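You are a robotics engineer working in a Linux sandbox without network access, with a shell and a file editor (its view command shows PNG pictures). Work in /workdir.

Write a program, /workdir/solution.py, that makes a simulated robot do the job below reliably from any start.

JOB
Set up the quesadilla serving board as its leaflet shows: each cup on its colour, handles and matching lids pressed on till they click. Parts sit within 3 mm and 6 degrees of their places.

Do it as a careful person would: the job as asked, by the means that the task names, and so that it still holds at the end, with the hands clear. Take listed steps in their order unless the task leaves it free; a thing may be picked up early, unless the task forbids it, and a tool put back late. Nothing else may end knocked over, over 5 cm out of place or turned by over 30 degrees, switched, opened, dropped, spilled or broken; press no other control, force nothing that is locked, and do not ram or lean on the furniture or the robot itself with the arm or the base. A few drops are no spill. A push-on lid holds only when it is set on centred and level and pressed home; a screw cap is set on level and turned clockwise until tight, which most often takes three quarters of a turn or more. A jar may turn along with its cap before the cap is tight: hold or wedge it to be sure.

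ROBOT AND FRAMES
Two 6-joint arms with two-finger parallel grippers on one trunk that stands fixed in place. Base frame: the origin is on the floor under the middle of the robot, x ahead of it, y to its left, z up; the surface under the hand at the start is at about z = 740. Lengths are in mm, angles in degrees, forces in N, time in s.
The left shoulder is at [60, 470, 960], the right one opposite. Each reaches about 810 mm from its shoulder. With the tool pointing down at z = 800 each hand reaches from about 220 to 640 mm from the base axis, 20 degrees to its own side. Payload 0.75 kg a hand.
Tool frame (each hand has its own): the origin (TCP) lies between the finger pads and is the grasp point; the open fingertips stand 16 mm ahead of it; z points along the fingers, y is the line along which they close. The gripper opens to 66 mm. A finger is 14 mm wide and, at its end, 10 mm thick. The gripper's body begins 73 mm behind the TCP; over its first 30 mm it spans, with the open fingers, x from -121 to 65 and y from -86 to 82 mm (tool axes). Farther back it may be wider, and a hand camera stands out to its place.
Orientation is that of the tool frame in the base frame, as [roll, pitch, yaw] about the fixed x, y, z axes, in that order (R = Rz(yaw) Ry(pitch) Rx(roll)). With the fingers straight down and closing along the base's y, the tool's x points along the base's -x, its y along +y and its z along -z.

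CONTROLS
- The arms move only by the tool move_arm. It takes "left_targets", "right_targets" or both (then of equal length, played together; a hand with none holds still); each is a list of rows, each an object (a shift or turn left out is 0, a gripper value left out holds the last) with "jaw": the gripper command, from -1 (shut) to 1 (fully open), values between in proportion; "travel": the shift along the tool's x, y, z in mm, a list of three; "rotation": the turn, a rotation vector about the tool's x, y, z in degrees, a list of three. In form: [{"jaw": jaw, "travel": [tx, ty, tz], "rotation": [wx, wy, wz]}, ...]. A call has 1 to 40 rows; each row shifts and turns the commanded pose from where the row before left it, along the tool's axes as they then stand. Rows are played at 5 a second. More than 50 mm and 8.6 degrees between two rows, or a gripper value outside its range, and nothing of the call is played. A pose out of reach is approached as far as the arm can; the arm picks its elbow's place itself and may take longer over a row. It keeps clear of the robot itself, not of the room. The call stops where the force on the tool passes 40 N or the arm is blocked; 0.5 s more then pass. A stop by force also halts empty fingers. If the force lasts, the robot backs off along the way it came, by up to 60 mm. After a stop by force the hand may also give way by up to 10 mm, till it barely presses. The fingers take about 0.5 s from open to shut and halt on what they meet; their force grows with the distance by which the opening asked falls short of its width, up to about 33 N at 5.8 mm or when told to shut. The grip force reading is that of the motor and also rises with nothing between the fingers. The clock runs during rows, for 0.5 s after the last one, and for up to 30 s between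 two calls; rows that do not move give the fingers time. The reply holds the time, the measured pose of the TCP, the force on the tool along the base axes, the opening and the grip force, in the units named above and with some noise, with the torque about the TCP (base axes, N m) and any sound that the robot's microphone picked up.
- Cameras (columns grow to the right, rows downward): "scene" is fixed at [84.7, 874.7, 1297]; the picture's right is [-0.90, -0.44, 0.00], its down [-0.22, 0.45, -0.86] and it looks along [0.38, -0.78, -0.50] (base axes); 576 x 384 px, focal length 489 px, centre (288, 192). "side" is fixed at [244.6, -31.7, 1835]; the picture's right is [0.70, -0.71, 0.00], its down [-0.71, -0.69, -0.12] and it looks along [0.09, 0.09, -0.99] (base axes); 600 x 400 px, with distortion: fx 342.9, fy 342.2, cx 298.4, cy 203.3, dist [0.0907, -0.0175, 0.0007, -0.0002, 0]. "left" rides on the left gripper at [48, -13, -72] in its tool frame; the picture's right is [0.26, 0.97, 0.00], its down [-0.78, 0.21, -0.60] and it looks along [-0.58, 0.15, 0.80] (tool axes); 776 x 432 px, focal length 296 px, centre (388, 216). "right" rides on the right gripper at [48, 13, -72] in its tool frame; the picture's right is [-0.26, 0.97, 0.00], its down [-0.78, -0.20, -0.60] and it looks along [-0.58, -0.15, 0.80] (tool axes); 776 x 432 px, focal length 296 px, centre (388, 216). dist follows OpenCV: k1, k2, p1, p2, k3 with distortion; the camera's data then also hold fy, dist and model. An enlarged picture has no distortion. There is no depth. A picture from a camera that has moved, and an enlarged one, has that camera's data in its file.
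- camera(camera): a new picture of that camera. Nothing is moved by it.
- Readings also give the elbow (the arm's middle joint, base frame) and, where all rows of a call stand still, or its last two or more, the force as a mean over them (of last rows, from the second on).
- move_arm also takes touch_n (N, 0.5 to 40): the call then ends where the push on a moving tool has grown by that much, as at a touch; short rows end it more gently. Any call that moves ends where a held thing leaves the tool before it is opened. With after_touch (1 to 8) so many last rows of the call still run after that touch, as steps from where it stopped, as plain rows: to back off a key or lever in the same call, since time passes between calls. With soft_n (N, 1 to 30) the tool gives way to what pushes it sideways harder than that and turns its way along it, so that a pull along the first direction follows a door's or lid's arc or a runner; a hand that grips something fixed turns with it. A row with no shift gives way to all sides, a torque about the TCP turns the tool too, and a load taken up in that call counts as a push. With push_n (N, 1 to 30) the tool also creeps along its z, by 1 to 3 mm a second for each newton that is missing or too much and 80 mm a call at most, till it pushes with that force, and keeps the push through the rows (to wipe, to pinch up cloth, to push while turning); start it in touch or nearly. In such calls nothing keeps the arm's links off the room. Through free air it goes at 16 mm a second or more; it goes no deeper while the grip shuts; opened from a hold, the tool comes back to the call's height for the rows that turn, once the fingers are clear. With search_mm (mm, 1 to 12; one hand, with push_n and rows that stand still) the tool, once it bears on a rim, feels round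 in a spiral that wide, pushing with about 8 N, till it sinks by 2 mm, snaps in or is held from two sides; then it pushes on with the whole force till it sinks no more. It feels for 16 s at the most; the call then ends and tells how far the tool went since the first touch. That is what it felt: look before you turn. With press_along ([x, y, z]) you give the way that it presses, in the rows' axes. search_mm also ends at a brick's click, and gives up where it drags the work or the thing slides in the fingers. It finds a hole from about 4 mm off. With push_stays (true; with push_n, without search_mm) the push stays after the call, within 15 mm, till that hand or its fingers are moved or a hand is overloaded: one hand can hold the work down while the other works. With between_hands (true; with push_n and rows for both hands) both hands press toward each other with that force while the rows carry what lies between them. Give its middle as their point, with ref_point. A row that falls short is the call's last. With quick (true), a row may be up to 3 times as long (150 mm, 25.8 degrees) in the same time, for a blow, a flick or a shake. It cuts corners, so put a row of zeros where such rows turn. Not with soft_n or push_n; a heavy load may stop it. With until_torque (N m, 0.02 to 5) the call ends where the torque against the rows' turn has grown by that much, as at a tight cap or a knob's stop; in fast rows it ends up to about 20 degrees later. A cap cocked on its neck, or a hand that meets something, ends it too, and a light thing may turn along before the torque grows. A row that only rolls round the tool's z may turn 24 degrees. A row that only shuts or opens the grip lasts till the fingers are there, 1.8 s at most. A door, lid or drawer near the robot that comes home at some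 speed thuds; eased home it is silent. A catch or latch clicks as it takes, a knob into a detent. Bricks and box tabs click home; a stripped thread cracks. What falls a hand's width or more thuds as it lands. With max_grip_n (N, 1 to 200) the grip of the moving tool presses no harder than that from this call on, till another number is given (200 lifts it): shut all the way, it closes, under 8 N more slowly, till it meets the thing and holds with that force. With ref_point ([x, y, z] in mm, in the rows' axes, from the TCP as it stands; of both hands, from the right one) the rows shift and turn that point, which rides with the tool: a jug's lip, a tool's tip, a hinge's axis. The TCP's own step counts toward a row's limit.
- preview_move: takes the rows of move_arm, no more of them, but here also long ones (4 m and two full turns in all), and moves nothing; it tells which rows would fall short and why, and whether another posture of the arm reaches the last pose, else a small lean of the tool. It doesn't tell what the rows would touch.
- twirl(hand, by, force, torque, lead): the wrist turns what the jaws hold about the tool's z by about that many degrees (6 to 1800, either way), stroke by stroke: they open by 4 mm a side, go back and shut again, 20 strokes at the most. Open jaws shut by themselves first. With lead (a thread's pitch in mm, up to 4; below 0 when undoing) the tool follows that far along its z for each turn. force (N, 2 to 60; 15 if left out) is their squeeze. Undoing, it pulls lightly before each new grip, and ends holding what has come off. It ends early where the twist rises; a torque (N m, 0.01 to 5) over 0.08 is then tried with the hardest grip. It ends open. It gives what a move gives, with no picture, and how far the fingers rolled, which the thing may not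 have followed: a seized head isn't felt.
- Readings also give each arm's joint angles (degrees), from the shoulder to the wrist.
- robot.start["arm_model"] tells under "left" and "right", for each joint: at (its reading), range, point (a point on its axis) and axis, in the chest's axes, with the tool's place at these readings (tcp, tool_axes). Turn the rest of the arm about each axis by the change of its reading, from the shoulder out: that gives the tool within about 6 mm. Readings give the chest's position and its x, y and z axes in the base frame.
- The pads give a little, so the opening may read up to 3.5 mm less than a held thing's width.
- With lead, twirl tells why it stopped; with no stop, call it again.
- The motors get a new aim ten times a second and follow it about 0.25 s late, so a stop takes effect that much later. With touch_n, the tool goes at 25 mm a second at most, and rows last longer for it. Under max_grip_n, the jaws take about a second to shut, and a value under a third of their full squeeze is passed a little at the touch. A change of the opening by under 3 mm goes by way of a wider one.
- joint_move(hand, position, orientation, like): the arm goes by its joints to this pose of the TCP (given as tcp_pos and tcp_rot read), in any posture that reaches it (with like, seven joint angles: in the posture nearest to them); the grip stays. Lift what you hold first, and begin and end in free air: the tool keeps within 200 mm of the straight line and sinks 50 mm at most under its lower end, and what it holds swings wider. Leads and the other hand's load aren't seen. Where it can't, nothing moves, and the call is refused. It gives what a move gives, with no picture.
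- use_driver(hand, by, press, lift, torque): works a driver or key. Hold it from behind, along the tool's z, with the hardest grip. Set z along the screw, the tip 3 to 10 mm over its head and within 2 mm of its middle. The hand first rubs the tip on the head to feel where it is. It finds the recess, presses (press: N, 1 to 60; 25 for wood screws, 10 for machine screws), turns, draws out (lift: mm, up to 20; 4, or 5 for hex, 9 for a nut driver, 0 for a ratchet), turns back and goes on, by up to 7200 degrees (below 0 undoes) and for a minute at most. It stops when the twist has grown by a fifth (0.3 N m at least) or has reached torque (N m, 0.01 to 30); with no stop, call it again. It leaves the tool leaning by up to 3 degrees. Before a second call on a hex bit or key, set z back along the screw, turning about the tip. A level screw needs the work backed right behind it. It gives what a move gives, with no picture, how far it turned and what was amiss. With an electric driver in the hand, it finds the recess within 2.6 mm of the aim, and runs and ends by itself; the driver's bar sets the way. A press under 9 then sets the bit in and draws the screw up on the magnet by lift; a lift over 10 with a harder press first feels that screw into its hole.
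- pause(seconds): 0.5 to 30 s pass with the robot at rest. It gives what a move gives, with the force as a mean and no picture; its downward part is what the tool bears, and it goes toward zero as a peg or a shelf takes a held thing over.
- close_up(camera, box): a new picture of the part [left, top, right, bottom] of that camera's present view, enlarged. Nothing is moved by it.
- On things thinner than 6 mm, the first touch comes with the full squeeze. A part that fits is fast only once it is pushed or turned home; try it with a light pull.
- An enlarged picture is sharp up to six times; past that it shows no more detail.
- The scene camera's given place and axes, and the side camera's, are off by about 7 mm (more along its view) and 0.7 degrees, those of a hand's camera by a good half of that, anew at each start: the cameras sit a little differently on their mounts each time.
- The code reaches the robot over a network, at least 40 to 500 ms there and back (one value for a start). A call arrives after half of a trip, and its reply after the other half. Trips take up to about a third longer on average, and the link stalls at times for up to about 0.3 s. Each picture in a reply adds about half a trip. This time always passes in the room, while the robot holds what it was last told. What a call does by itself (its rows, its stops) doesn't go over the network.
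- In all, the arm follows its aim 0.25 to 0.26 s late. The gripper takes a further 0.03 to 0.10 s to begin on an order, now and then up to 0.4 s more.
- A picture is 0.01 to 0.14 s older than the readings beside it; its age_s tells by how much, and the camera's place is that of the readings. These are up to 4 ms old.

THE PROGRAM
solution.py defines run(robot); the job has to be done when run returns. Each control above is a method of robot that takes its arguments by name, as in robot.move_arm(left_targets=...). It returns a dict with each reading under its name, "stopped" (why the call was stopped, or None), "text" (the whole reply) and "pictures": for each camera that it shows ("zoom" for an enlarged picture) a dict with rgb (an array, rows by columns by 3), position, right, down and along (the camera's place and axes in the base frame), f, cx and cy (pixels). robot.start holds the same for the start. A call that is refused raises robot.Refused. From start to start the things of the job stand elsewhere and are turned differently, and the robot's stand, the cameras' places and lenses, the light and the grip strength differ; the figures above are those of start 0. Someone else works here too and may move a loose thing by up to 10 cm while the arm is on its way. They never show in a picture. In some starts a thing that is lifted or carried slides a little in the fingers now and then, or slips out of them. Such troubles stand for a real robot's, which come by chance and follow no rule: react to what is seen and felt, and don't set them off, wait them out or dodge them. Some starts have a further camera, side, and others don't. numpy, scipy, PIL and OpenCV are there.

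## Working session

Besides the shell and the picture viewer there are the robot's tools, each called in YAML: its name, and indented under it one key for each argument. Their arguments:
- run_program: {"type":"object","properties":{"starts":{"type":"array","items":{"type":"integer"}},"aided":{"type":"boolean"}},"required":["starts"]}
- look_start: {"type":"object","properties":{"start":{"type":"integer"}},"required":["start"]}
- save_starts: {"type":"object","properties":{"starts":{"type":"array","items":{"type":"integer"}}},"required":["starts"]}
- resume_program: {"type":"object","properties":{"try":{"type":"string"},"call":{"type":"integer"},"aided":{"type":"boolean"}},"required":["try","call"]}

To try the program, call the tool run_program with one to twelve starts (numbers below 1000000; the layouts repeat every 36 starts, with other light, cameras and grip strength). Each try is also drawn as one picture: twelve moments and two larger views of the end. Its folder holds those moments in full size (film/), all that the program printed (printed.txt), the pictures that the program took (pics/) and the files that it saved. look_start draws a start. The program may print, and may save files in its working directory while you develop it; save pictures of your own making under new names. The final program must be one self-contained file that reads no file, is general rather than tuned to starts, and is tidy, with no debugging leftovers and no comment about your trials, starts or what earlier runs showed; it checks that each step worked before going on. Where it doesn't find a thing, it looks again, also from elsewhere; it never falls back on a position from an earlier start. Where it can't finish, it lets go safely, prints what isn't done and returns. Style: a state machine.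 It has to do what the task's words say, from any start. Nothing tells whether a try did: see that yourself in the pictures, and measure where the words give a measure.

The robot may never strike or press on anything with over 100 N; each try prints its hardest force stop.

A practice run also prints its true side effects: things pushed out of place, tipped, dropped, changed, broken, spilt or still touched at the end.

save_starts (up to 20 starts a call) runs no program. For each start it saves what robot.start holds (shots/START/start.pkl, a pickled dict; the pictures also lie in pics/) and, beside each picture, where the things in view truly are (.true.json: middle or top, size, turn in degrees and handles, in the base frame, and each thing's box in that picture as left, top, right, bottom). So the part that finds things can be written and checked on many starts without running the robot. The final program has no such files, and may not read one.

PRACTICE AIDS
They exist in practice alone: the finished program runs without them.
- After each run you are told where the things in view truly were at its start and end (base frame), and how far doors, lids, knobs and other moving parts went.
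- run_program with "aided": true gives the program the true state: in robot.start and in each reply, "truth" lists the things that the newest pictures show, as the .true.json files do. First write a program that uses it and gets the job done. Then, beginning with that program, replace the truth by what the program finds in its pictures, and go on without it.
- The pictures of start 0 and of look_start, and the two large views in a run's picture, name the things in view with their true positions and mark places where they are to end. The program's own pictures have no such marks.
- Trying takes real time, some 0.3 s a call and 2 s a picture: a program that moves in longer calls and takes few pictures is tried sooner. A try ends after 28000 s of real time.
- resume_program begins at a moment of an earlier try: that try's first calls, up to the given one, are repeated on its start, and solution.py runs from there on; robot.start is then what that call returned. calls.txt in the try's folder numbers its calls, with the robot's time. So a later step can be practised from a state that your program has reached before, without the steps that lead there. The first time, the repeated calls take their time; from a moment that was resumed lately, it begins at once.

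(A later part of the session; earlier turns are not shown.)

```bash
cd /workdir/dev; ls; wc -l p[0-9]_*.py; cat build.py; cat x1.py; cat x2.py
```

```text
__pycache__
a1.py
b1.py
b2.py
base.py
build.py
c1.py
c2.py
cmdlog.py
cs.py
data.py
dbg.py
devlog.py
ds.py
e.py
e1.py
e2.py
e3.py
ed.py
fds.py
fitdim.py
fl.py
j2.py
j3.py
j4.py
j5.py
joints.py
l1.py
lg.sh
mo.py
mock.py
old
p1_geom.py
p2_shapes.py
p3_seeing.py
p4_arm.py
p5_plan.py
p6_world.py
p7_job.py
q1.py
q2.py
q3.py
q4.py
q5.py
rec.py
replay.py
s1.py
s2.py
sc.py
shapes_fit.py
snaps.py
sol.py
t10.py
t11.py
t12.py
t13.py
t14.py
t15.py
t16.py
t17.py
t18.py
t19.py
t20.py
t21.py
t22.py
t23.py
t24.py
t4.py
t5.py
t6.py
t7.py
t8.py
t9.py
tw2.py
tworld.py
v0.py
x1.py
x2.py
x3.py
   467 p1_geom.py
   165 p2_shapes.py
   288 p3_seeing.py
   243 p4_arm.py
   178 p5_plan.py
   177 p6_world.py
   651 p7_job.py
  2169 total
import glob,sys
src=''.join(open(f).read() for f in sorted(glob.glob('/workdir/dev/p[0-9]_*.py')))
open('/workdir/dev/sol.py','w').write(src)
if len(sys.argv)>1:
    foot='' if sys.argv[1]=='final' else '\n\nimport sys; sys.path.insert(0,"/workdir/dev")\n'+open('/workdir/dev/'+sys.argv[1]).read()
    open('/workdir/solution.py','w').write(src+foot)
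print(len(src.splitlines()),'lines')
import rec, devlog
def run(robot):
    robot=rec.Recorder(robot); say=devlog.hook(globals(),robot); J=Job(robot); J.run(); print(robot.n,'calls',round(robot.t))
import rec, devlog, random, os
def run(robot):
    robot=rec.Recorder(robot); say=devlog.hook(globals(),robot); J=Job(robot)
    rng=random.Random(os.getcwd()[-7:]); drops=collections.Counter(); st={'state':None,'pending':None}
    step=Job.step
    def stp(s,state):
        st['state']=state; return step(s,state)
    Job.step=stp
    play=Arm.play
    def p(s,rows,**k):
        part=s.load
        if part and not k and len(rows)>8 and part.kind.name in('cup','quesadilla') and drops[part]<2 and st['state'] in (State.SHOW,State.ALIGN) and rng.random()<(0.5 if st['state'] is State.SHOW else 0.8):
            drops[part]+=1; J.goal.tries-=1; J.setbacks-=1
            i=rng.randrange(1,len(rows)-5)
            rows=[dict(r) for r in rows[:i+4]]; rows[i]['jaw']=jaw_value(s.opening+12); a=s.load.T
            play(s,rows); play(s,[{'jaw':-1},{}]); s.lose_command()
            say('DROP',part.kind.title,'row',i,'from',a[:3,3],'hand now',s.load.T[:3,3]); st['pending']=part
            return 'the held thing left the tool'
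        return play(s,rows,**k)
    Arm.play=p
    search=Job.search
    def se(s):
        part=st['pending']
        if part:
            st['pending']=None; x,y=s.hints[0][:2]
            if y*SIDE[s.arm.hand]<(-110 if x<520 else -30): s.use('left' if y>0 else 'right')
            for yaw in (0,): s.peer((x,y,755),330,yaw,0)
            known=[apply(t.T,(0,0,t.kind.height/2)) for t in s.world.things() if t.kind.name==part.kind.name]+st.setdefault('old',[])
            c=[t for t in robot.truth if part.kind.name in t['name'] and all(norm(np.array(t['centre'])-k)>9 for k in known)]
            say('FELL',c)
            if c:
                p=np.array(c[0]['centre'])
                if c[0]['tilt']>8 or p[2]>772 :
                    p2=p+[rng.uniform(-30,30),rng.uniform(-30,30),0]
                    for yaw,lean in ((0,0),(80,30),(0,35),(-80,30),(0,-25)): s.peer(p2,250,yaw,lean)
                    say('SCANNED')
                r=search(s)
                if not part.located: st['old'].append(p); s.hints=[]
                return r
        return search(s)
    Job.search=se
    Job.comb=lambda s:None
    J.run(); print(robot.n,'calls',round(robot.t))
```

```bash
cd /workdir/dev; cat p7_job.py
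```

```text
# ---------------------------------------------------------------- the job

State = enum.Enum("State", "CALIBRATE SURVEY CHOOSE SEARCH APPROACH GRASP PASS_ON SHOW ALIGN INSERT RELEASE SQUARE "
                           "WITHDRAW CHECK RECOVER SET_ASIDE INSPECT FINISH DONE")
TRIES, MISSES, SEARCHES, SETBACKS = 12, 3, 2, 80
CALIBRATION_SIGHTS = ((230, -50, 5), (220, 0, 35), (200, 100, 15), (210, 45, 28), (190, 10, 12))
SURVEY_SIGHTS = ((620, 70, 0), (640, 270, 0), (480, 290, 0), (330, 270, 0), (430, 250, 90))


class Job:
    """The state machine. Each state is a method that returns the next state."""

    def __init__(self, robot):
        self.robot, self.world = robot, World()
        self.arms = {hand: Arm(robot, hand) for hand in HANDS}
        self.arm = self.arms["right"]
        self.seats = [Seat(kind, local, self.world.board, kind.depth, n)
                      for n, step in enumerate(LEAFLET_STEPS) for kind, local in step]
        self.pictures, self.hints, self.unchecked, self.loosened = [], [], [], set()
        self.goal = self.seat = self.origin = self.part = self.carry = self.aim = self.witness = self.lay = None
        self.calibrated = self.touched = False
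        self.setbacks = self.inspections = self.shows = self.misses = 0
        self.failed = None

    def run(self):
        state = State.CALIBRATE
        while state is not State.DONE:
            try:
                state = self.step(state)
            except (Trouble, self.robot.Refused) as trouble:
                print(f"{state.name}: {trouble}")
                self.setbacks, self.failed = self.setbacks + 1, state
                state = State.DONE if state is State.FINISH else State.RECOVER if self.setbacks < SETBACKS else State.FINISH

    def step(self, state):
        return getattr(self, state.name.lower())()

    # ---- looking

    def use(self, hand):
        """Makes room for one arm by parking the other."""
        if self.arm.hand != hand:
            try:
                self.arm.travel(parked(self.arm.hand))
            finally:
                self.switch()
        return self.arm

    def switch(self):
        """Goes on with the other arm, and leaves this one where it is."""
        other = self.arms[OTHER[self.arm.hand]]
        other.take({**self.arm.reply, "text": ""})
        other.lose_command()
        self.arm = other

    def peer(self, point, distance, yaw=0.0, lean=0.0):
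        """A view of a point from the hand in use, if it can reach a place for that."""
        arm = self.arm
        T = peering(arm.hand, point, distance, yaw, lean)
        if T is None:
            return None
        arm.travel(T, None if arm.load else WIDE_OPEN)
        view = arm.look()
        view.blockers += [(arm.load.kind.shape, arm.load.T)] if arm.load else []
        return view

    def lose(self, thing):
        """Gives up what is known of a thing's place, and looks there first."""
        self.hints.insert(0, thing.T[:3, 3])
        if thing is self.world.board:
            self.world.board_yaw = yaw_of(thing.T)
        seats = [Seat(thing.kind, thing.local, thing.carrier)]
        if thing is self.arm.load:
            seats = [self.origin, self.seat] + [seat for seat in self.seats if seat.kind is thing.kind and not seat.kind.clicks]
        thing.haunts = [seat for seat in seats if seat.carrier]
        thing.dropped, thing.fallen = thing is self.arm.load or thing.fallen, False
        thing.carrier = thing.local = None

    def refit(self, thing, views, shifted, turned):
        """Corrects the pose of a thing on the table by some views, or finds that it has gone."""
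        fitting = self.world.fit_fallen if thing.fallen else self.world.fit_standing
        fit = fitting(views, thing, thing.T, shifted, turned)
        if fit.support < FOUND + 0.1:
            wide = fitting(views, thing, thing.T, shifted + 5, turned + 3)
            fit = wide if wide.support > max(fit.support + 0.12, FOUND + 0.05) else fit
        if fit.support > FOUND - 0.06 * (thing is self.world.board or thing.fallen):
            thing.put(fit.T)
        elif fit.seen > 30 or shifted > 2 and not self.arm.load:
            self.world.mistaken.append((thing.kind, thing.T))
            self.lose(thing)
            raise Trouble(f"the {thing.kind.title} is not where it was")

    def fit_load(self, views, slide, pivot=0.0):
        """How the held part sits between the fingers, if it may have slid by about so much and pivoted.
        A spoon may also have spun on its stem, which doesn't matter till it stands."""
        part, pads = self.arm.load, views[0].tool @ PADS
        T = pads @ turn(1, pivot) @ inv(PADS) @ clamped(self.carry.held, inv(part.local))
        rock = 0.8 if part.kind.round else 0.5
        spread = about(pads, T, [slide, 0.4, slide, rock, 1.4 * slide, rock])
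        spread[5] *= not part.kind.round
        if part.kind is not SPOON:
            return self.world.fit(views, part, T, spread)
        fit = self.world.fit(views, part, T, np.c_[spread, (0, 0, 0, 0, 0, 6)])
        fit.T = fit.T @ turn(2, -offset(T, fit.T)[5])
        return fit

    def refit_load(self, view):
        """Corrects the held part's pose. Only of a handle or a divider can one view tell how it has slid."""
        part = self.arm.load
        if part.kind is QUESADILLA:
            if likeness(self.witness, view, self.witness.tool @ part.local) < 0.95 - 0.12 * self.shows:
                raise Trouble("the quesadilla seems to have moved in the fingers")
            return
        near, far = self.fit_load([view], 1.0), self.fit_load([view], 5.0)
        vague = part.kind not in (HANDLE, DIVIDER)
        fit = far if far.support > max(near.support + 0.1 + 0.15 * vague * self.shows, 0.5) else near
        if vague and moved(part.kind.shape, near.T, fit.T) > 2 or fit.support < 0.4 - 0.15 * self.shows:
            raise Trouble(f"the {part.kind.title} seems to have moved in the fingers")
        if fit.support > 0.35:
            part.put(fit.T, self.arm)

    # ---- finding the things

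    def calibrate(self):
        """Finds the board and, by views of it from many sides, where each hand truly is."""
        self.pictures, sightings, board = [], [], None
        for hand in HANDS:
            arm, side = self.use(hand), SIDE[hand]
            first = (400, (40, 160, -80)[self.setbacks % 3], BOARD_Z) if board is None else board[:3, 3]
            for yaw in (45, -20, 90):
                if self.peer(first, 320, yaw * side, 14) and arm.calibration.fit_mount(arm.picture, round(arm.opening)):
                    break
            view = arm.calibration.view(arm.picture, fingers(round(arm.opening)))
            if board is None:
                board = sweep_board(view, Plan(200, 640, -340, 340, 3.0), np.arange(0, 360, 4), BOARD.shape.marks)[0][1]
            board = self.sight_board(view, board, sightings)
            for x, y, yaw in SURVEY_SIGHTS:
                point = (x, board[1, 3] + y * side - 40 * (side < 0), TABLE_Z)
                if self.peer(point, 300, yaw * side - heading(hand, point), 8 * (x > 600)):
                    self.pictures.append((arm, arm.picture))
        self.world.board.put(board)
        self.calibrated = True
        return State.SURVEY

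    def sight_board(self, view, board, sightings):
        """Adds the sightings of the arm in use, beginning with the given view; returns the board's pose."""
        arm, count, misses = self.arm, 0, 0
        for sight in (None,) + CALIBRATION_SIGHTS:
            view = self.peer(board[:3, 3], sight[0], sight[1] * SIDE[arm.hand], sight[2]) if sight else view
            if view:
                self.pictures.append((arm, arm.picture))
                spread = np.array([8, 8, 8, 2.5, 2.5, 2.5]) * (0.4 if count else 1)
                fit = track([view], BOARD.shape, board, about(view.tool, board, spread))
                if fit.support < 0.6:
                    misses += 1
                else:
                    sightings.append(Sighting(arm.calibration, view, fit))
                    board, misfit = calibrate([each.calibration for each in self.arms.values()], sightings, board)
                    count += 1
            if misses > 1 or count and misfit.max() > 3:
                raise Trouble("the views of the board do not agree")
        if count < 3:
            raise Trouble(f"the {arm.hand} hand sees too little of the board")
        return board

    def survey(self):
        """Finds the parts in the pictures taken so far."""
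        views = [arm.calibration.view(picture, fingers(round(WIDE_OPEN))) for arm, picture in self.pictures]
        self.hints = self.world.survey(views)
        return State.CHOOSE

    def search(self):
        """Looks for the missing things at the next likely place."""
        x, y = self.hints.pop(0)[:2]
        if not self.arm.load and y * SIDE[self.arm.hand] < (-110 if x < 520 else -30):
            self.use("left" if y > 0 else "right")
        sights = ((330, -50, 10), (330, 50, 10))
        if any(thing.dropped for thing in self.world.missing()):
            sights = ((310, -80, 28), (310, -20, 0), (290, 0, 32), (310, 80, 28))
        views = [self.peer((x, y, TABLE_Z), *sight) for sight in sights]
        views = [view for view in views if view]
        if views:
            self.world.find(views, Plan(max(x - 260, 200), min(x + 260, 780), y - 260, y + 260, 3.0), 0.46)
        return State.CHOOSE

    def comb(self, seats):
        """Plans a search of the whole table for what some seats lack, unless that has been done often enough."""
        for seat in seats:
            seat.searches += 1
        if seats[0].searches <= SEARCHES:
            places = [np.array([x, y]) for x in (370, 600) for y in range(-540, 541, 180)]
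            self.world.mistaken = []
            for part in self.world.parts:
                part.dropped |= seats[0].searches == SEARCHES and part.local is None
            self.hints = sorted(places, key=lambda place: (place[1] * SIDE[self.arm.hand] < 0, abs(place[1])))
        return State.CHOOSE

    # ---- deciding

    def choose(self):
        """Decides which part goes where next, and by which hand."""
        world = self.world
        if not world.missing():
            self.hints = []
        if self.hints:
            return State.SEARCH
        if self.arm.load:
            return self.go_on_with_load()
        self.note_pops()
        if self.unchecked and world.board.located:
            return State.CHECK
        due = [seat for seat in self.seats if not seat.part and self.is_open(seat)]
        if not due:
            return State.INSPECT
        due = [seat for seat in due if seat.step == due[0].step]
        seated = [seat.part for seat in self.seats]
        loose = [part for part in world.things(*seated) if any(part.kind is seat.kind for seat in due)]
        loose = [part for part in loose if part.fallen] or loose
        ready = [seat for seat in due if any(part.kind is seat.kind for part in loose)]
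        if not ready or not world.board.located:
            return self.comb(due)
        gaps = {seat: [apart(seat.T, part.T) for part in loose] for seat in ready}
        self.goal = goal = max(ready, key=lambda seat: (seat.tries > 0 and min(gaps[seat]) < 12, sum(gaps[seat])))
        loose = [part for part in loose if part.kind is goal.kind]
        loose = [part for part in loose if apart(part.T, goal.T) < 12] or loose
        for leeway in LEEWAYS:
            self.part, self.carry, self.seat = plan_move(world, loose, goal, self.stops(goal), leeway)
            if not self.part and loose[0].fallen:
                self.carry = plan_rescue(Room(world.things(loose[0]), *leeway), loose[0])
                self.part, self.seat = self.carry.hand and loose[0], goal
            if self.part:
                return State.APPROACH
        raise Trouble(f"no way found to bring a {goal.kind.title} to its place")

    def note_pops(self):
        """A pop means that a pressed part near the hand may have come loose: it is to be pressed again."""
        for place in [place for sound, place in self.arm.sounds if sound == "pop"]:
            for seat in self.seats:
                if seat.kind.clicks and seat.part and seat.part.located and apart(seat.T, place) < 100:
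                    self.loosened.add(seat.part)
                    seat.part, seat.tries = None, seat.tries + 1
        self.arm.sounds = []

    def cup_under(self, seat):
        return next(other for other in self.seats if other.kind is CUPS[seat.kind.colour]).part

    def is_open(self, seat):
        """Whether a seat can be filled and has not been given up."""
        return seat.tries < TRIES and seat.searches <= SEARCHES and (seat.kind.name != "lid" or self.cup_under(seat))

    def stops(self, goal):
        """Free places where a part can be put down on its way to the goal."""
        kind, board, rack = goal.kind, self.world.board, self.world.rack
        stops = [Seat(kind, local, rack, RACK.height - local[2, 3]) for other, local in RACK_SEATS if other is kind]
        if kind in (DIVIDER, SPOON, QUESADILLA):
            stops += [seat for seat in self.seats if seat.kind is kind and seat is not goal]
        if kind.colour:
            stops += [Seat(kind, flat(u, v, 0, yaw), board) for u, v in ((-85, -72), (-85, 72), (-40, -72), (-40, 72))
                      for yaw in ((0,) if kind is not HANDLE else (0, 30, -30))]
            stops += [Seat(kind, T, None) for T in self.world.clearings(kind)]
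        return [stop for stop in stops if stop.located and self.world.is_free(Thing(kind), stop.T, stop.carrier)]

    def delivery(self, seat):
        """The grip with which the held part can be brought to a seat."""
        part = self.arm.load
        grip = letting_go(part.kind, inv(part.local))
        for give, slack in LEEWAYS if seat.located else ():
            best = stance(Room(self.world.things(part), give, 2.5 + slack / 3), self.arm.hand, part.kind, seat.T, [grip], True)
            if best is not NO_GRIP:
                return best
        return NO_GRIP

    def go_on_with_load(self):
        """Goes on with the held part. If its place can't be reached, or is missed again and again with this grip,
        it is put down at a stop, or put back."""
        goal, found = self.goal, self.world.board.located
        if not found and goal.searches <= SEARCHES:
            return self.comb([goal])
        if self.carry.lean is None:
            return State.PASS_ON if goal.tries < TRIES else State.SET_ASIDE
        others = [seat for seat in self.stops(goal) + [self.origin] if seat.located and moved(seat.kind.shape, seat.T, self.seat.T) > 1]
        seats = [self.seat] + others if self.misses < MISSES else others + [self.seat]
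        for seat in seats if found and goal.tries < TRIES else [self.origin]:
            grip = self.delivery(seat)
            if grip is not NO_GRIP and goal.tries < 2 * TRIES:
                if seat is not self.seat:
< truncated lines 289-333 >
...r, sunk * (sunk > 3)), part.T
        self.shows, self.misses, part.fallen, part.dropped = 0, 0, False, False
        arm.load, part.carrier, part.local = part, arm, clamped(self.carry.held, nudge(self.carry.held, slid))
        if part in self.loosened and apart(part.T, self.goal.T) < 5:
            arm.move(shift(z=5) @ arm.tool, 2.5, learn=False)
            if arm.press(20) or not arm.sounds:
                self.seat, self.aim = self.goal, inv(self.goal.T) @ self.origin.T
                return State.RELEASE
        arm.lift(45)
        if not arm.holds():
            raise Trouble(f"the {kind.title} has left the fingers")
        return State.SHOW if fallen and self.carry.lean is not None else State.CHOOSE

    def pass_on(self):
        """Hands a part that was picked up as it lay to the other hand, in a grip that can set it down."""
        giver, part = self.arm, self.arm.load
        place, grip = plan_passing(giver, part)
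        if grip.cost == np.inf:
            raise Trouble(f"no way found to pass the {part.kind.title} to the other hand")
        giver.travel(place @ inv(part.local))
        fit = self.fit_load([giver.look()], 2.5)
        if fit.support > FOUND:
            part.put(fit.T, giver)
        self.switch()
        taker = self.arm
        try:
            self.take_over(giver, part, grip)
            self.switch()
        finally:
            self.arm.set_jaws(min(self.arm.opening + 20, WIDE_OPEN))
            self.arm.move(self.arm.tool @ shift(z=-70), 8, learn=False)
            self.use((taker if taker.load else giver).hand)
        return State.SHOW

    def take_over(self, giver, part, grip):
        """Grips a part that the other hand holds out, going by the sight of it and of that hand's fingers."""
        arm, T = self.arm, part.T
        both = Group([(part.kind.whole, np.eye(4)), (fingers(round(giver.opening), True), inv(part.local))])
        arm.travel(T @ grip.pose @ shift(z=-110), WIDE_OPEN)
        for back, sigma in ((75, 5.0), (40, 2.0)):
            arm.move(T @ grip.pose @ shift(z=-back), 10, rest=2)
            fit = track([arm.look()], both, T, about(T @ grip.pose @ PADS, T, [sigma] * 3 + [0.6 * sigma] * 3))
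            if fit.support < 0.35:
                raise Trouble(f"the {arm.hand} hand does not see the {part.kind.title} that is held out to it")
            T = fit.T
        arm.move(T @ grip.pose @ shift(z=-20), 5, jaws=grip.opening, rest=2)
        for back in (8, 0, 0):
            arm.move(T @ grip.pose @ shift(z=-back), 4)
        if not arm.clasp(part.kind.width, part.kind.squeeze):
            raise Trouble(f"the fingers missed the {part.kind.title}")
        self.carry = Carry(grip.cost, arm.hand, 0, grip, grip.pose)
        giver.load, arm.load, part.carrier, part.local = None, part, arm, clamped(grip.pose, inv(T) @ arm.tool)

    def show(self):
        """Has the other hand look at the held part from the side and against the wall, to tell how it sits in the fingers."""
        arm, part = self.arm, self.arm.load
        side, hand_shape = SIDE[arm.hand], fingers(round(arm.opening), True)
        place = shift(420, 90 * side, CLEAR_Z + 35)
        poses = [place @ turn(2, yaw) @ inv(part.local) for yaw in range(0, 360, 10)]
        arm.travel(min(poses, key=lambda T: strain(arm.hand, T) - 20 * abs(T[1, 1])))
        own, point = arm.look(), apply(part.T, (0, 0, part.kind.height / 2))
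        self.shows, self.witness = self.shows + 1, own
        self.switch()
        try:
            view = self.peer(point, 280, 90 * side - heading(self.arm.hand, point), 90)
            arm.take({**self.arm.reply, "text": ""})
            tool = arm.tool
        finally:
            self.use(arm.hand)
        if view:
            fit = track([view], hand_shape, tool, [2.5, 1, 2.5, 0.3, 0.5, 0.3])
            view.frame = own.tool @ inv(fit.T if fit.support > FOUND else tool) @ view.frame
            view.blockers.append((fingers(round(arm.opening)), own.tool))
            fits = {pivot: self.fit_load([own, view], 4.0, pivot) for pivot in (0, -15, 15, -30, 30)}
            fit = fits[max(fits, key=lambda pivot: fits[pivot].support - 0.002 * abs(pivot))]
            if fit.support > 0.35:
                part.local = inv(own.tool) @ fit.T
        return State.CHOOSE

    # ---- placing it

    def target(self):
        """The pose that the part is to have."""
        T = self.seat.T @ self.aim
        if self.seat is self.goal and self.seat.kind.name == "lid":
            T[:2, 3] = self.cup_under(self.seat).T[:2, 3]
        return T

    def above(self, height):
        """The tool's pose that holds the part so high over its place."""
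        return shift(z=height) @ self.target() @ inv(self.arm.load.local)

    def height(self):
        return self.arm.load.T[2, 3] - self.target()[2, 3]

    def sight(self, shifted, turned):
        """Measures the held part and its place in one picture."""
        arm, world = self.arm, self.world
        if not arm.holds():
            raise Trouble(f"the {arm.load.kind.title} has left the fingers")
        view = arm.look()
        self.refit_load(view)
        if self.seat.carrier:
            self.refit(self.seat.carrier, [view], shifted, turned)
        if self.seat is self.goal and self.seat.kind.name == "lid":
            cup = self.cup_under(self.seat)
            fit = world.fit([view], cup, cup.T, [0.7, 0.7, 0, 0, 0, 0])
            if fit.support > FOUND and fit.seen > 15:
                cup.put(fit.T, world.board)

    def align(self):
        """Carries the part over its place and brings it in line with it."""
        arm, depth = self.arm, self.seat.depth
        top = max(thing.corners[:, 2].max() for thing in self.world.things(arm.load))
        arm.travel(self.above(max(top + 8 - self.target()[2, 3], depth + 26)))
        self.sight(3, 2)
        arm.move(self.above(depth + 11), 8)
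        self.sight(1, 0.6)
        if self.height() > depth + 22:
            raise Trouble(f"something holds up the {arm.load.kind.title}")
        arm.move(self.above(depth + 6), 3)
        return State.INSERT

    def insert(self):
        """Lowers the part into its place and, if it is of that sort, presses it home."""
        kind = self.seat.kind
        if self.seat is self.goal and kind.clicks:
            self.press_on()
        elif self.seat.depth and kind is not QUESADILLA:
            self.push_in()
        else:
            self.set_down()
        T = self.arm.load.T
        if not self.arm.clicked() and not (-9 < self.height() < 4 and apart(T, self.target()) < 6 and lean_of(T) < 9):
            raise Trouble(f"the {kind.title} does not go down into its place")
        return State.RELEASE

    def enter(self):
        """Lowers the part till it is just in its seat, or rests lightly on the rim."""
        self.arm.settle(self.above(self.seat.depth + 3), 1.0)
        if not self.arm.clicked():
            self.arm.move(self.above(self.seat.depth - 3.5), 1.5, learn=False)

    def feel(self, force):
        return self.arm.press(force, search_mm=3 + min(self.goal.tries, 4) / 2)

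    def push_in(self):
        self.enter()
        self.arm.press(3)
        if self.height() > 4:
            self.feel(7)
            self.sight(1, 0.6)
        if self.seat.kind is SPOON and self.height() < 4:
            aside = (self.target() - self.arm.load.T) @ (0, 0, SPOON.grip_z, 1)
            self.arm.settle(shift(*aside[:2]) @ self.arm.tool, 1.3)

    def press_on(self):
        arm = self.arm
        self.enter()
        clicked = arm.clicked() or self.feel(14)
        if not clicked and self.height() < 3 and apart(arm.load.T, self.target()) < 3:
            clicked = arm.press(22)
        if not clicked:
            raise Trouble(f"the {self.seat.kind.title} did not click")

    def set_down(self):
        arm, depth = self.arm, self.seat.depth
        if depth:
            arm.settle(self.above(depth + 3), 1.3)
        arm.move(self.above(4), 3)
        if depth:
            self.sight(0.7, 0.4)
        arm.settle(self.above(1), 0.9)
        if self.height() > 3.5 and apart(arm.load.T, self.target()) < 3:
            arm.press(3)
        if self.height() > 3.5 and apart(arm.load.T, self.target()) < 3:
            self.feel(6)

    def release(self):
        arm, part, seat = self.arm, self.arm.load, self.seat
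        if part in self.loosened:
            self.loosened.remove(part)
            arm.sounds = []
        arm.set_jaws(letting_go(part.kind, None).opening)
        part.put(self.target(), seat.carrier)
        self.touched = True
        arm.load, self.unchecked = None, [(part, seat)] if seat.carrier is self.world.board else []
        if seat is self.goal and part.kind.clicks:
            seat.part = part
        return State.SQUARE if part.kind is SPOON and seat is self.goal else State.WITHDRAW

    def square(self):
        """Pinches a standing spoon's dish for a moment, which turns it the right way."""
        arm, T = self.arm, self.target() @ shift(z=DISH_Z - SPOON.grip_z) @ self.carry.held
        arm.lift(DISH_Z - SPOON.grip_z + 8)
        arm.settle(T, 1.3)
        arm.set_jaws(0, max_grip_n=10)
        arm.set_jaws(letting_go(SPOON, None).opening)
        return State.WITHDRAW

    def withdraw(self):
        arm, T = self.arm, self.arm.tool
        arm.lift(32)
        arm.move(looking(arm.hand, self.seat.kind, T, False), 15, jaws=WIDE_OPEN, rest=2, learn=False)
        return State.CHOOSE

    # ---- checking

    def check(self):
        """Looks whether parts of one sort have stayed where they were put."""
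        kind = self.unchecked[0][0].kind
        checked = [(part, seat) for part, seat in self.unchecked if part.kind is kind]
        views = self.views_of([part for part, _ in checked])
        self.unchecked = [pair for pair in self.unchecked if pair not in checked]
        for part, seat in checked:
            seen = self.measure(views, part)
            if kind.clicks and seat.part:
                continue
            if seat.step is not None and (seat is self.goal or seat.part):
                seat.part = part if seen and self.is_in_place(part, seat) else None
                seat.tries += not seat.part
            if not seen:
                print(f"A {kind.title} has not stayed where it was put.")
                self.lose(part)
        return State.CHOOSE

    def views_of(self, parts):
        """Views of parts on the board, each brought in line with the board."""
        board, kind, views = self.world.board, parts[0].kind, []
        point = np.mean([apply(part.T, (0, 0, kind.height / 2)) for part in parts], 0)
        near = len(parts) == 1 and norm(self.arm.tool[:3, 3] - point) < 140
        if not near and point[1] * SIDE[self.arm.hand] < -120:
            self.use("left" if point[1] > 0 else "right")
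        across = (yaw_of(board.T) - heading(self.arm.hand, point) + 90) % 180 - 90
        closely = {SPOON: [None, (170, across)], QUESADILLA: [(170, across), (210, 0)]}.get(kind, [None])
        for sight in closely if near else [(220, across), (270, 0)]:
            view = self.peer(point, *sight) if sight else self.arm.look()
            if view:
                self.refit(board, [view], 2, 1)
                views.append((view, inv(board.T) @ view.frame))
        for view, frame in views:
            view.frame = board.T @ frame
        return [view for view, _ in views]

    def measure(self, views, part):
        """Corrects the pose of a part on the board; tells whether it is there, as far as the views show."""
        fit, wide = (self.world.fit(views, part, part.T, scale * np.array(PLAY[part.kind.name])) for scale in (1, 3))
        fit = wide if wide.support > fit.support + 0.12 else fit
        if fit.seen < 10:
            return True
        if fit.support > FOUND:
            part.put(fit.T, self.world.board)
        return fit.support > 0.35

    def is_in_place(self, part, seat):
        """Whether a part is within its bounds; one with much play has to be well within them at first."""
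        kind = part.kind
        bound = 2.9 if kind is not QUESADILLA or seat.tries > 3 else 2.5 if seat.part else 2.2
        points = [(0, 0, 0), (0, 0, kind.height / 2)]
        away = np.linalg.norm(apply(part.local, points) - apply(seat.local, points), axis=1).max()
        turned = min(norm(offset(seat.local @ turn(2, yaw), part.local)[3:]) for yaw in (0, 180))
        return away < bound + kind.round and (lean_of(part.local) if kind.round else turned) < 2 * bound

    def recover(self):
        """After a setback: gets the hand clear, and notes a part that it has lost."""
        arm, part = self.arm, self.arm.load
        if self.goal:
            self.goal.tries += 1
        arm.play([{}] * 2)
        if part and part.kind.clicks and arm.clicked():
            return State.RELEASE
        if part and not arm.holds():
            self.lose(part)
            arm.load = None
        if not arm.load and arm.opening < WIDE_OPEN - 8:
            arm.set_jaws(arm.opening + 8)
        arm.anchored = False
        if arm.tool[2, 3] < CLEAR_Z + 20:
            arm.lift(40)
        if arm.load and self.failed in (State.ALIGN, State.INSERT):
            self.misses += 1
            return State.SHOW
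        return State.CHOOSE if self.calibrated else State.CALIBRATE

    def set_aside(self):
        """Puts the held part on a free spot of the table: upright, or else as it lay."""
        arm, part = self.arm, self.arm.load
        room, rest = Room(self.world.things(part), *LEEWAYS[-1]), pose(self.lay[:3, :3] if self.carry.lean is None else None)
        rest = shift(z=-apply(rest, part.kind.shape.corners)[:, 2].min()) @ rest @ inv(part.local)
        poses = [spot @ turn(2, yaw) @ rest for spot in self.world.clearings(part.kind) for yaw in part.kind.turns]
        arm.travel(shift(z=12) @ min(poses, key=lambda T: strain(arm.hand, T) + room.crowding(T, WIDE_OPEN)))
        arm.press(3)
        arm.set_jaws(arm.opening + 12)
        self.lose(part)
        arm.load = None
        arm.lift(60)
        return State.CHOOSE

    def inspect(self):
        """Has the parts that stand loosely looked at once more, since placing one may have moved another."""
        self.inspections += 1
        if self.touched and self.inspections < 5:
            self.unchecked = [(seat.part, seat) for seat in self.seats if seat.part and seat.kind in (SPOON, QUESADILLA)]
        self.touched = False
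        return State.CHOOSE if self.unchecked and self.world.board.located else State.FINISH

    def finish(self):
        """Puts down what is still held, takes the hands away and tells what isn't done."""
        for seat in self.seats:
            if not seat.part:
                print(f"Not done: a {seat.kind.title} is not in its place.")
        if self.arm.load:
            self.set_aside()
        self.arm.travel(parked(self.arm.hand))
        return State.DONE


def run(robot):
    Job(robot).run()
```

```bash
cd /workdir/dev; sed -n 225,282p p7_job.py
```

```text
        self.goal = goal = max(ready, key=lambda seat: (seat.tries > 0 and min(gaps[seat]) < 12, sum(gaps[seat])))
        loose = [part for part in loose if part.kind is goal.kind]
        loose = [part for part in loose if apart(part.T, goal.T) < 12] or loose
        for leeway in LEEWAYS:
            self.part, self.carry, self.seat = plan_move(world, loose, goal, self.stops(goal), leeway)
            if not self.part and loose[0].fallen:
                self.carry = plan_rescue(Room(world.things(loose[0]), *leeway), loose[0])
                self.part, self.seat = self.carry.hand and loose[0], goal
            if self.part:
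                return State.APPROACH
        raise Trouble(f"no way found to bring a {goal.kind.title} to its place")

    def note_pops(self):
        """A pop means that a pressed part near the hand may have come loose: it is to be pressed again."""
        for place in [place for sound, place in self.arm.sounds if sound == "pop"]:
            for seat in self.seats:
                if seat.kind.clicks and seat.part and seat.part.located and apart(seat.T, place) < 100:
                    self.loosened.add(seat.part)
                    seat.part, seat.tries = None, seat.tries + 1
        self.arm.sounds = []

    def cup_under(self, seat):
        return next(other for other in self.seats if other.kind is CUPS[seat.kind.colour]).part

    def is_open(self, seat):
        """Whether a seat can be filled and has not been given up."""
        return seat.tries < TRIES and seat.searches <= SEARCHES and (seat.kind.name != "lid" or self.cup_under(seat))

    def stops(self, goal):
        """Free places where a part can be put down on its way to the goal."""
        kind, board, rack = goal.kind, self.world.board, self.world.rack
        stops = [Seat(kind, local, rack, RACK.height - local[2, 3]) for other, local in RACK_SEATS if other is kind]
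        if kind in (DIVIDER, SPOON, QUESADILLA):
            stops += [seat for seat in self.seats if seat.kind is kind and seat is not goal]
        if kind.colour:
            stops += [Seat(kind, flat(u, v, 0, yaw), board) for u, v in ((-85, -72), (-85, 72), (-40, -72), (-40, 72))
                      for yaw in ((0,) if kind is not HANDLE else (0, 30, -30))]
            stops += [Seat(kind, T, None) for T in self.world.clearings(kind)]
        return [stop for stop in stops if stop.located and self.world.is_free(Thing(kind), stop.T, stop.carrier)]

    def delivery(self, seat):
        """The grip with which the held part can be brought to a seat."""
        part = self.arm.load
        grip = letting_go(part.kind, inv(part.local))
        for give, slack in LEEWAYS if seat.located else ():
            best = stance(Room(self.world.things(part), give, 2.5 + slack / 3), self.arm.hand, part.kind, seat.T, [grip], True)
            if best is not NO_GRIP:
                return best
        return NO_GRIP

    def go_on_with_load(self):
        """Goes on with the held part. If its place can't be reached, or is missed again and again with this grip,
        it is put down at a stop, or put back."""
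        goal, found = self.goal, self.world.board.located
        if not found and goal.searches <= SEARCHES:
            return self.comb([goal])
        if self.carry.lean is None:
            return State.PASS_ON if goal.tries < TRIES else State.SET_ASIDE
```

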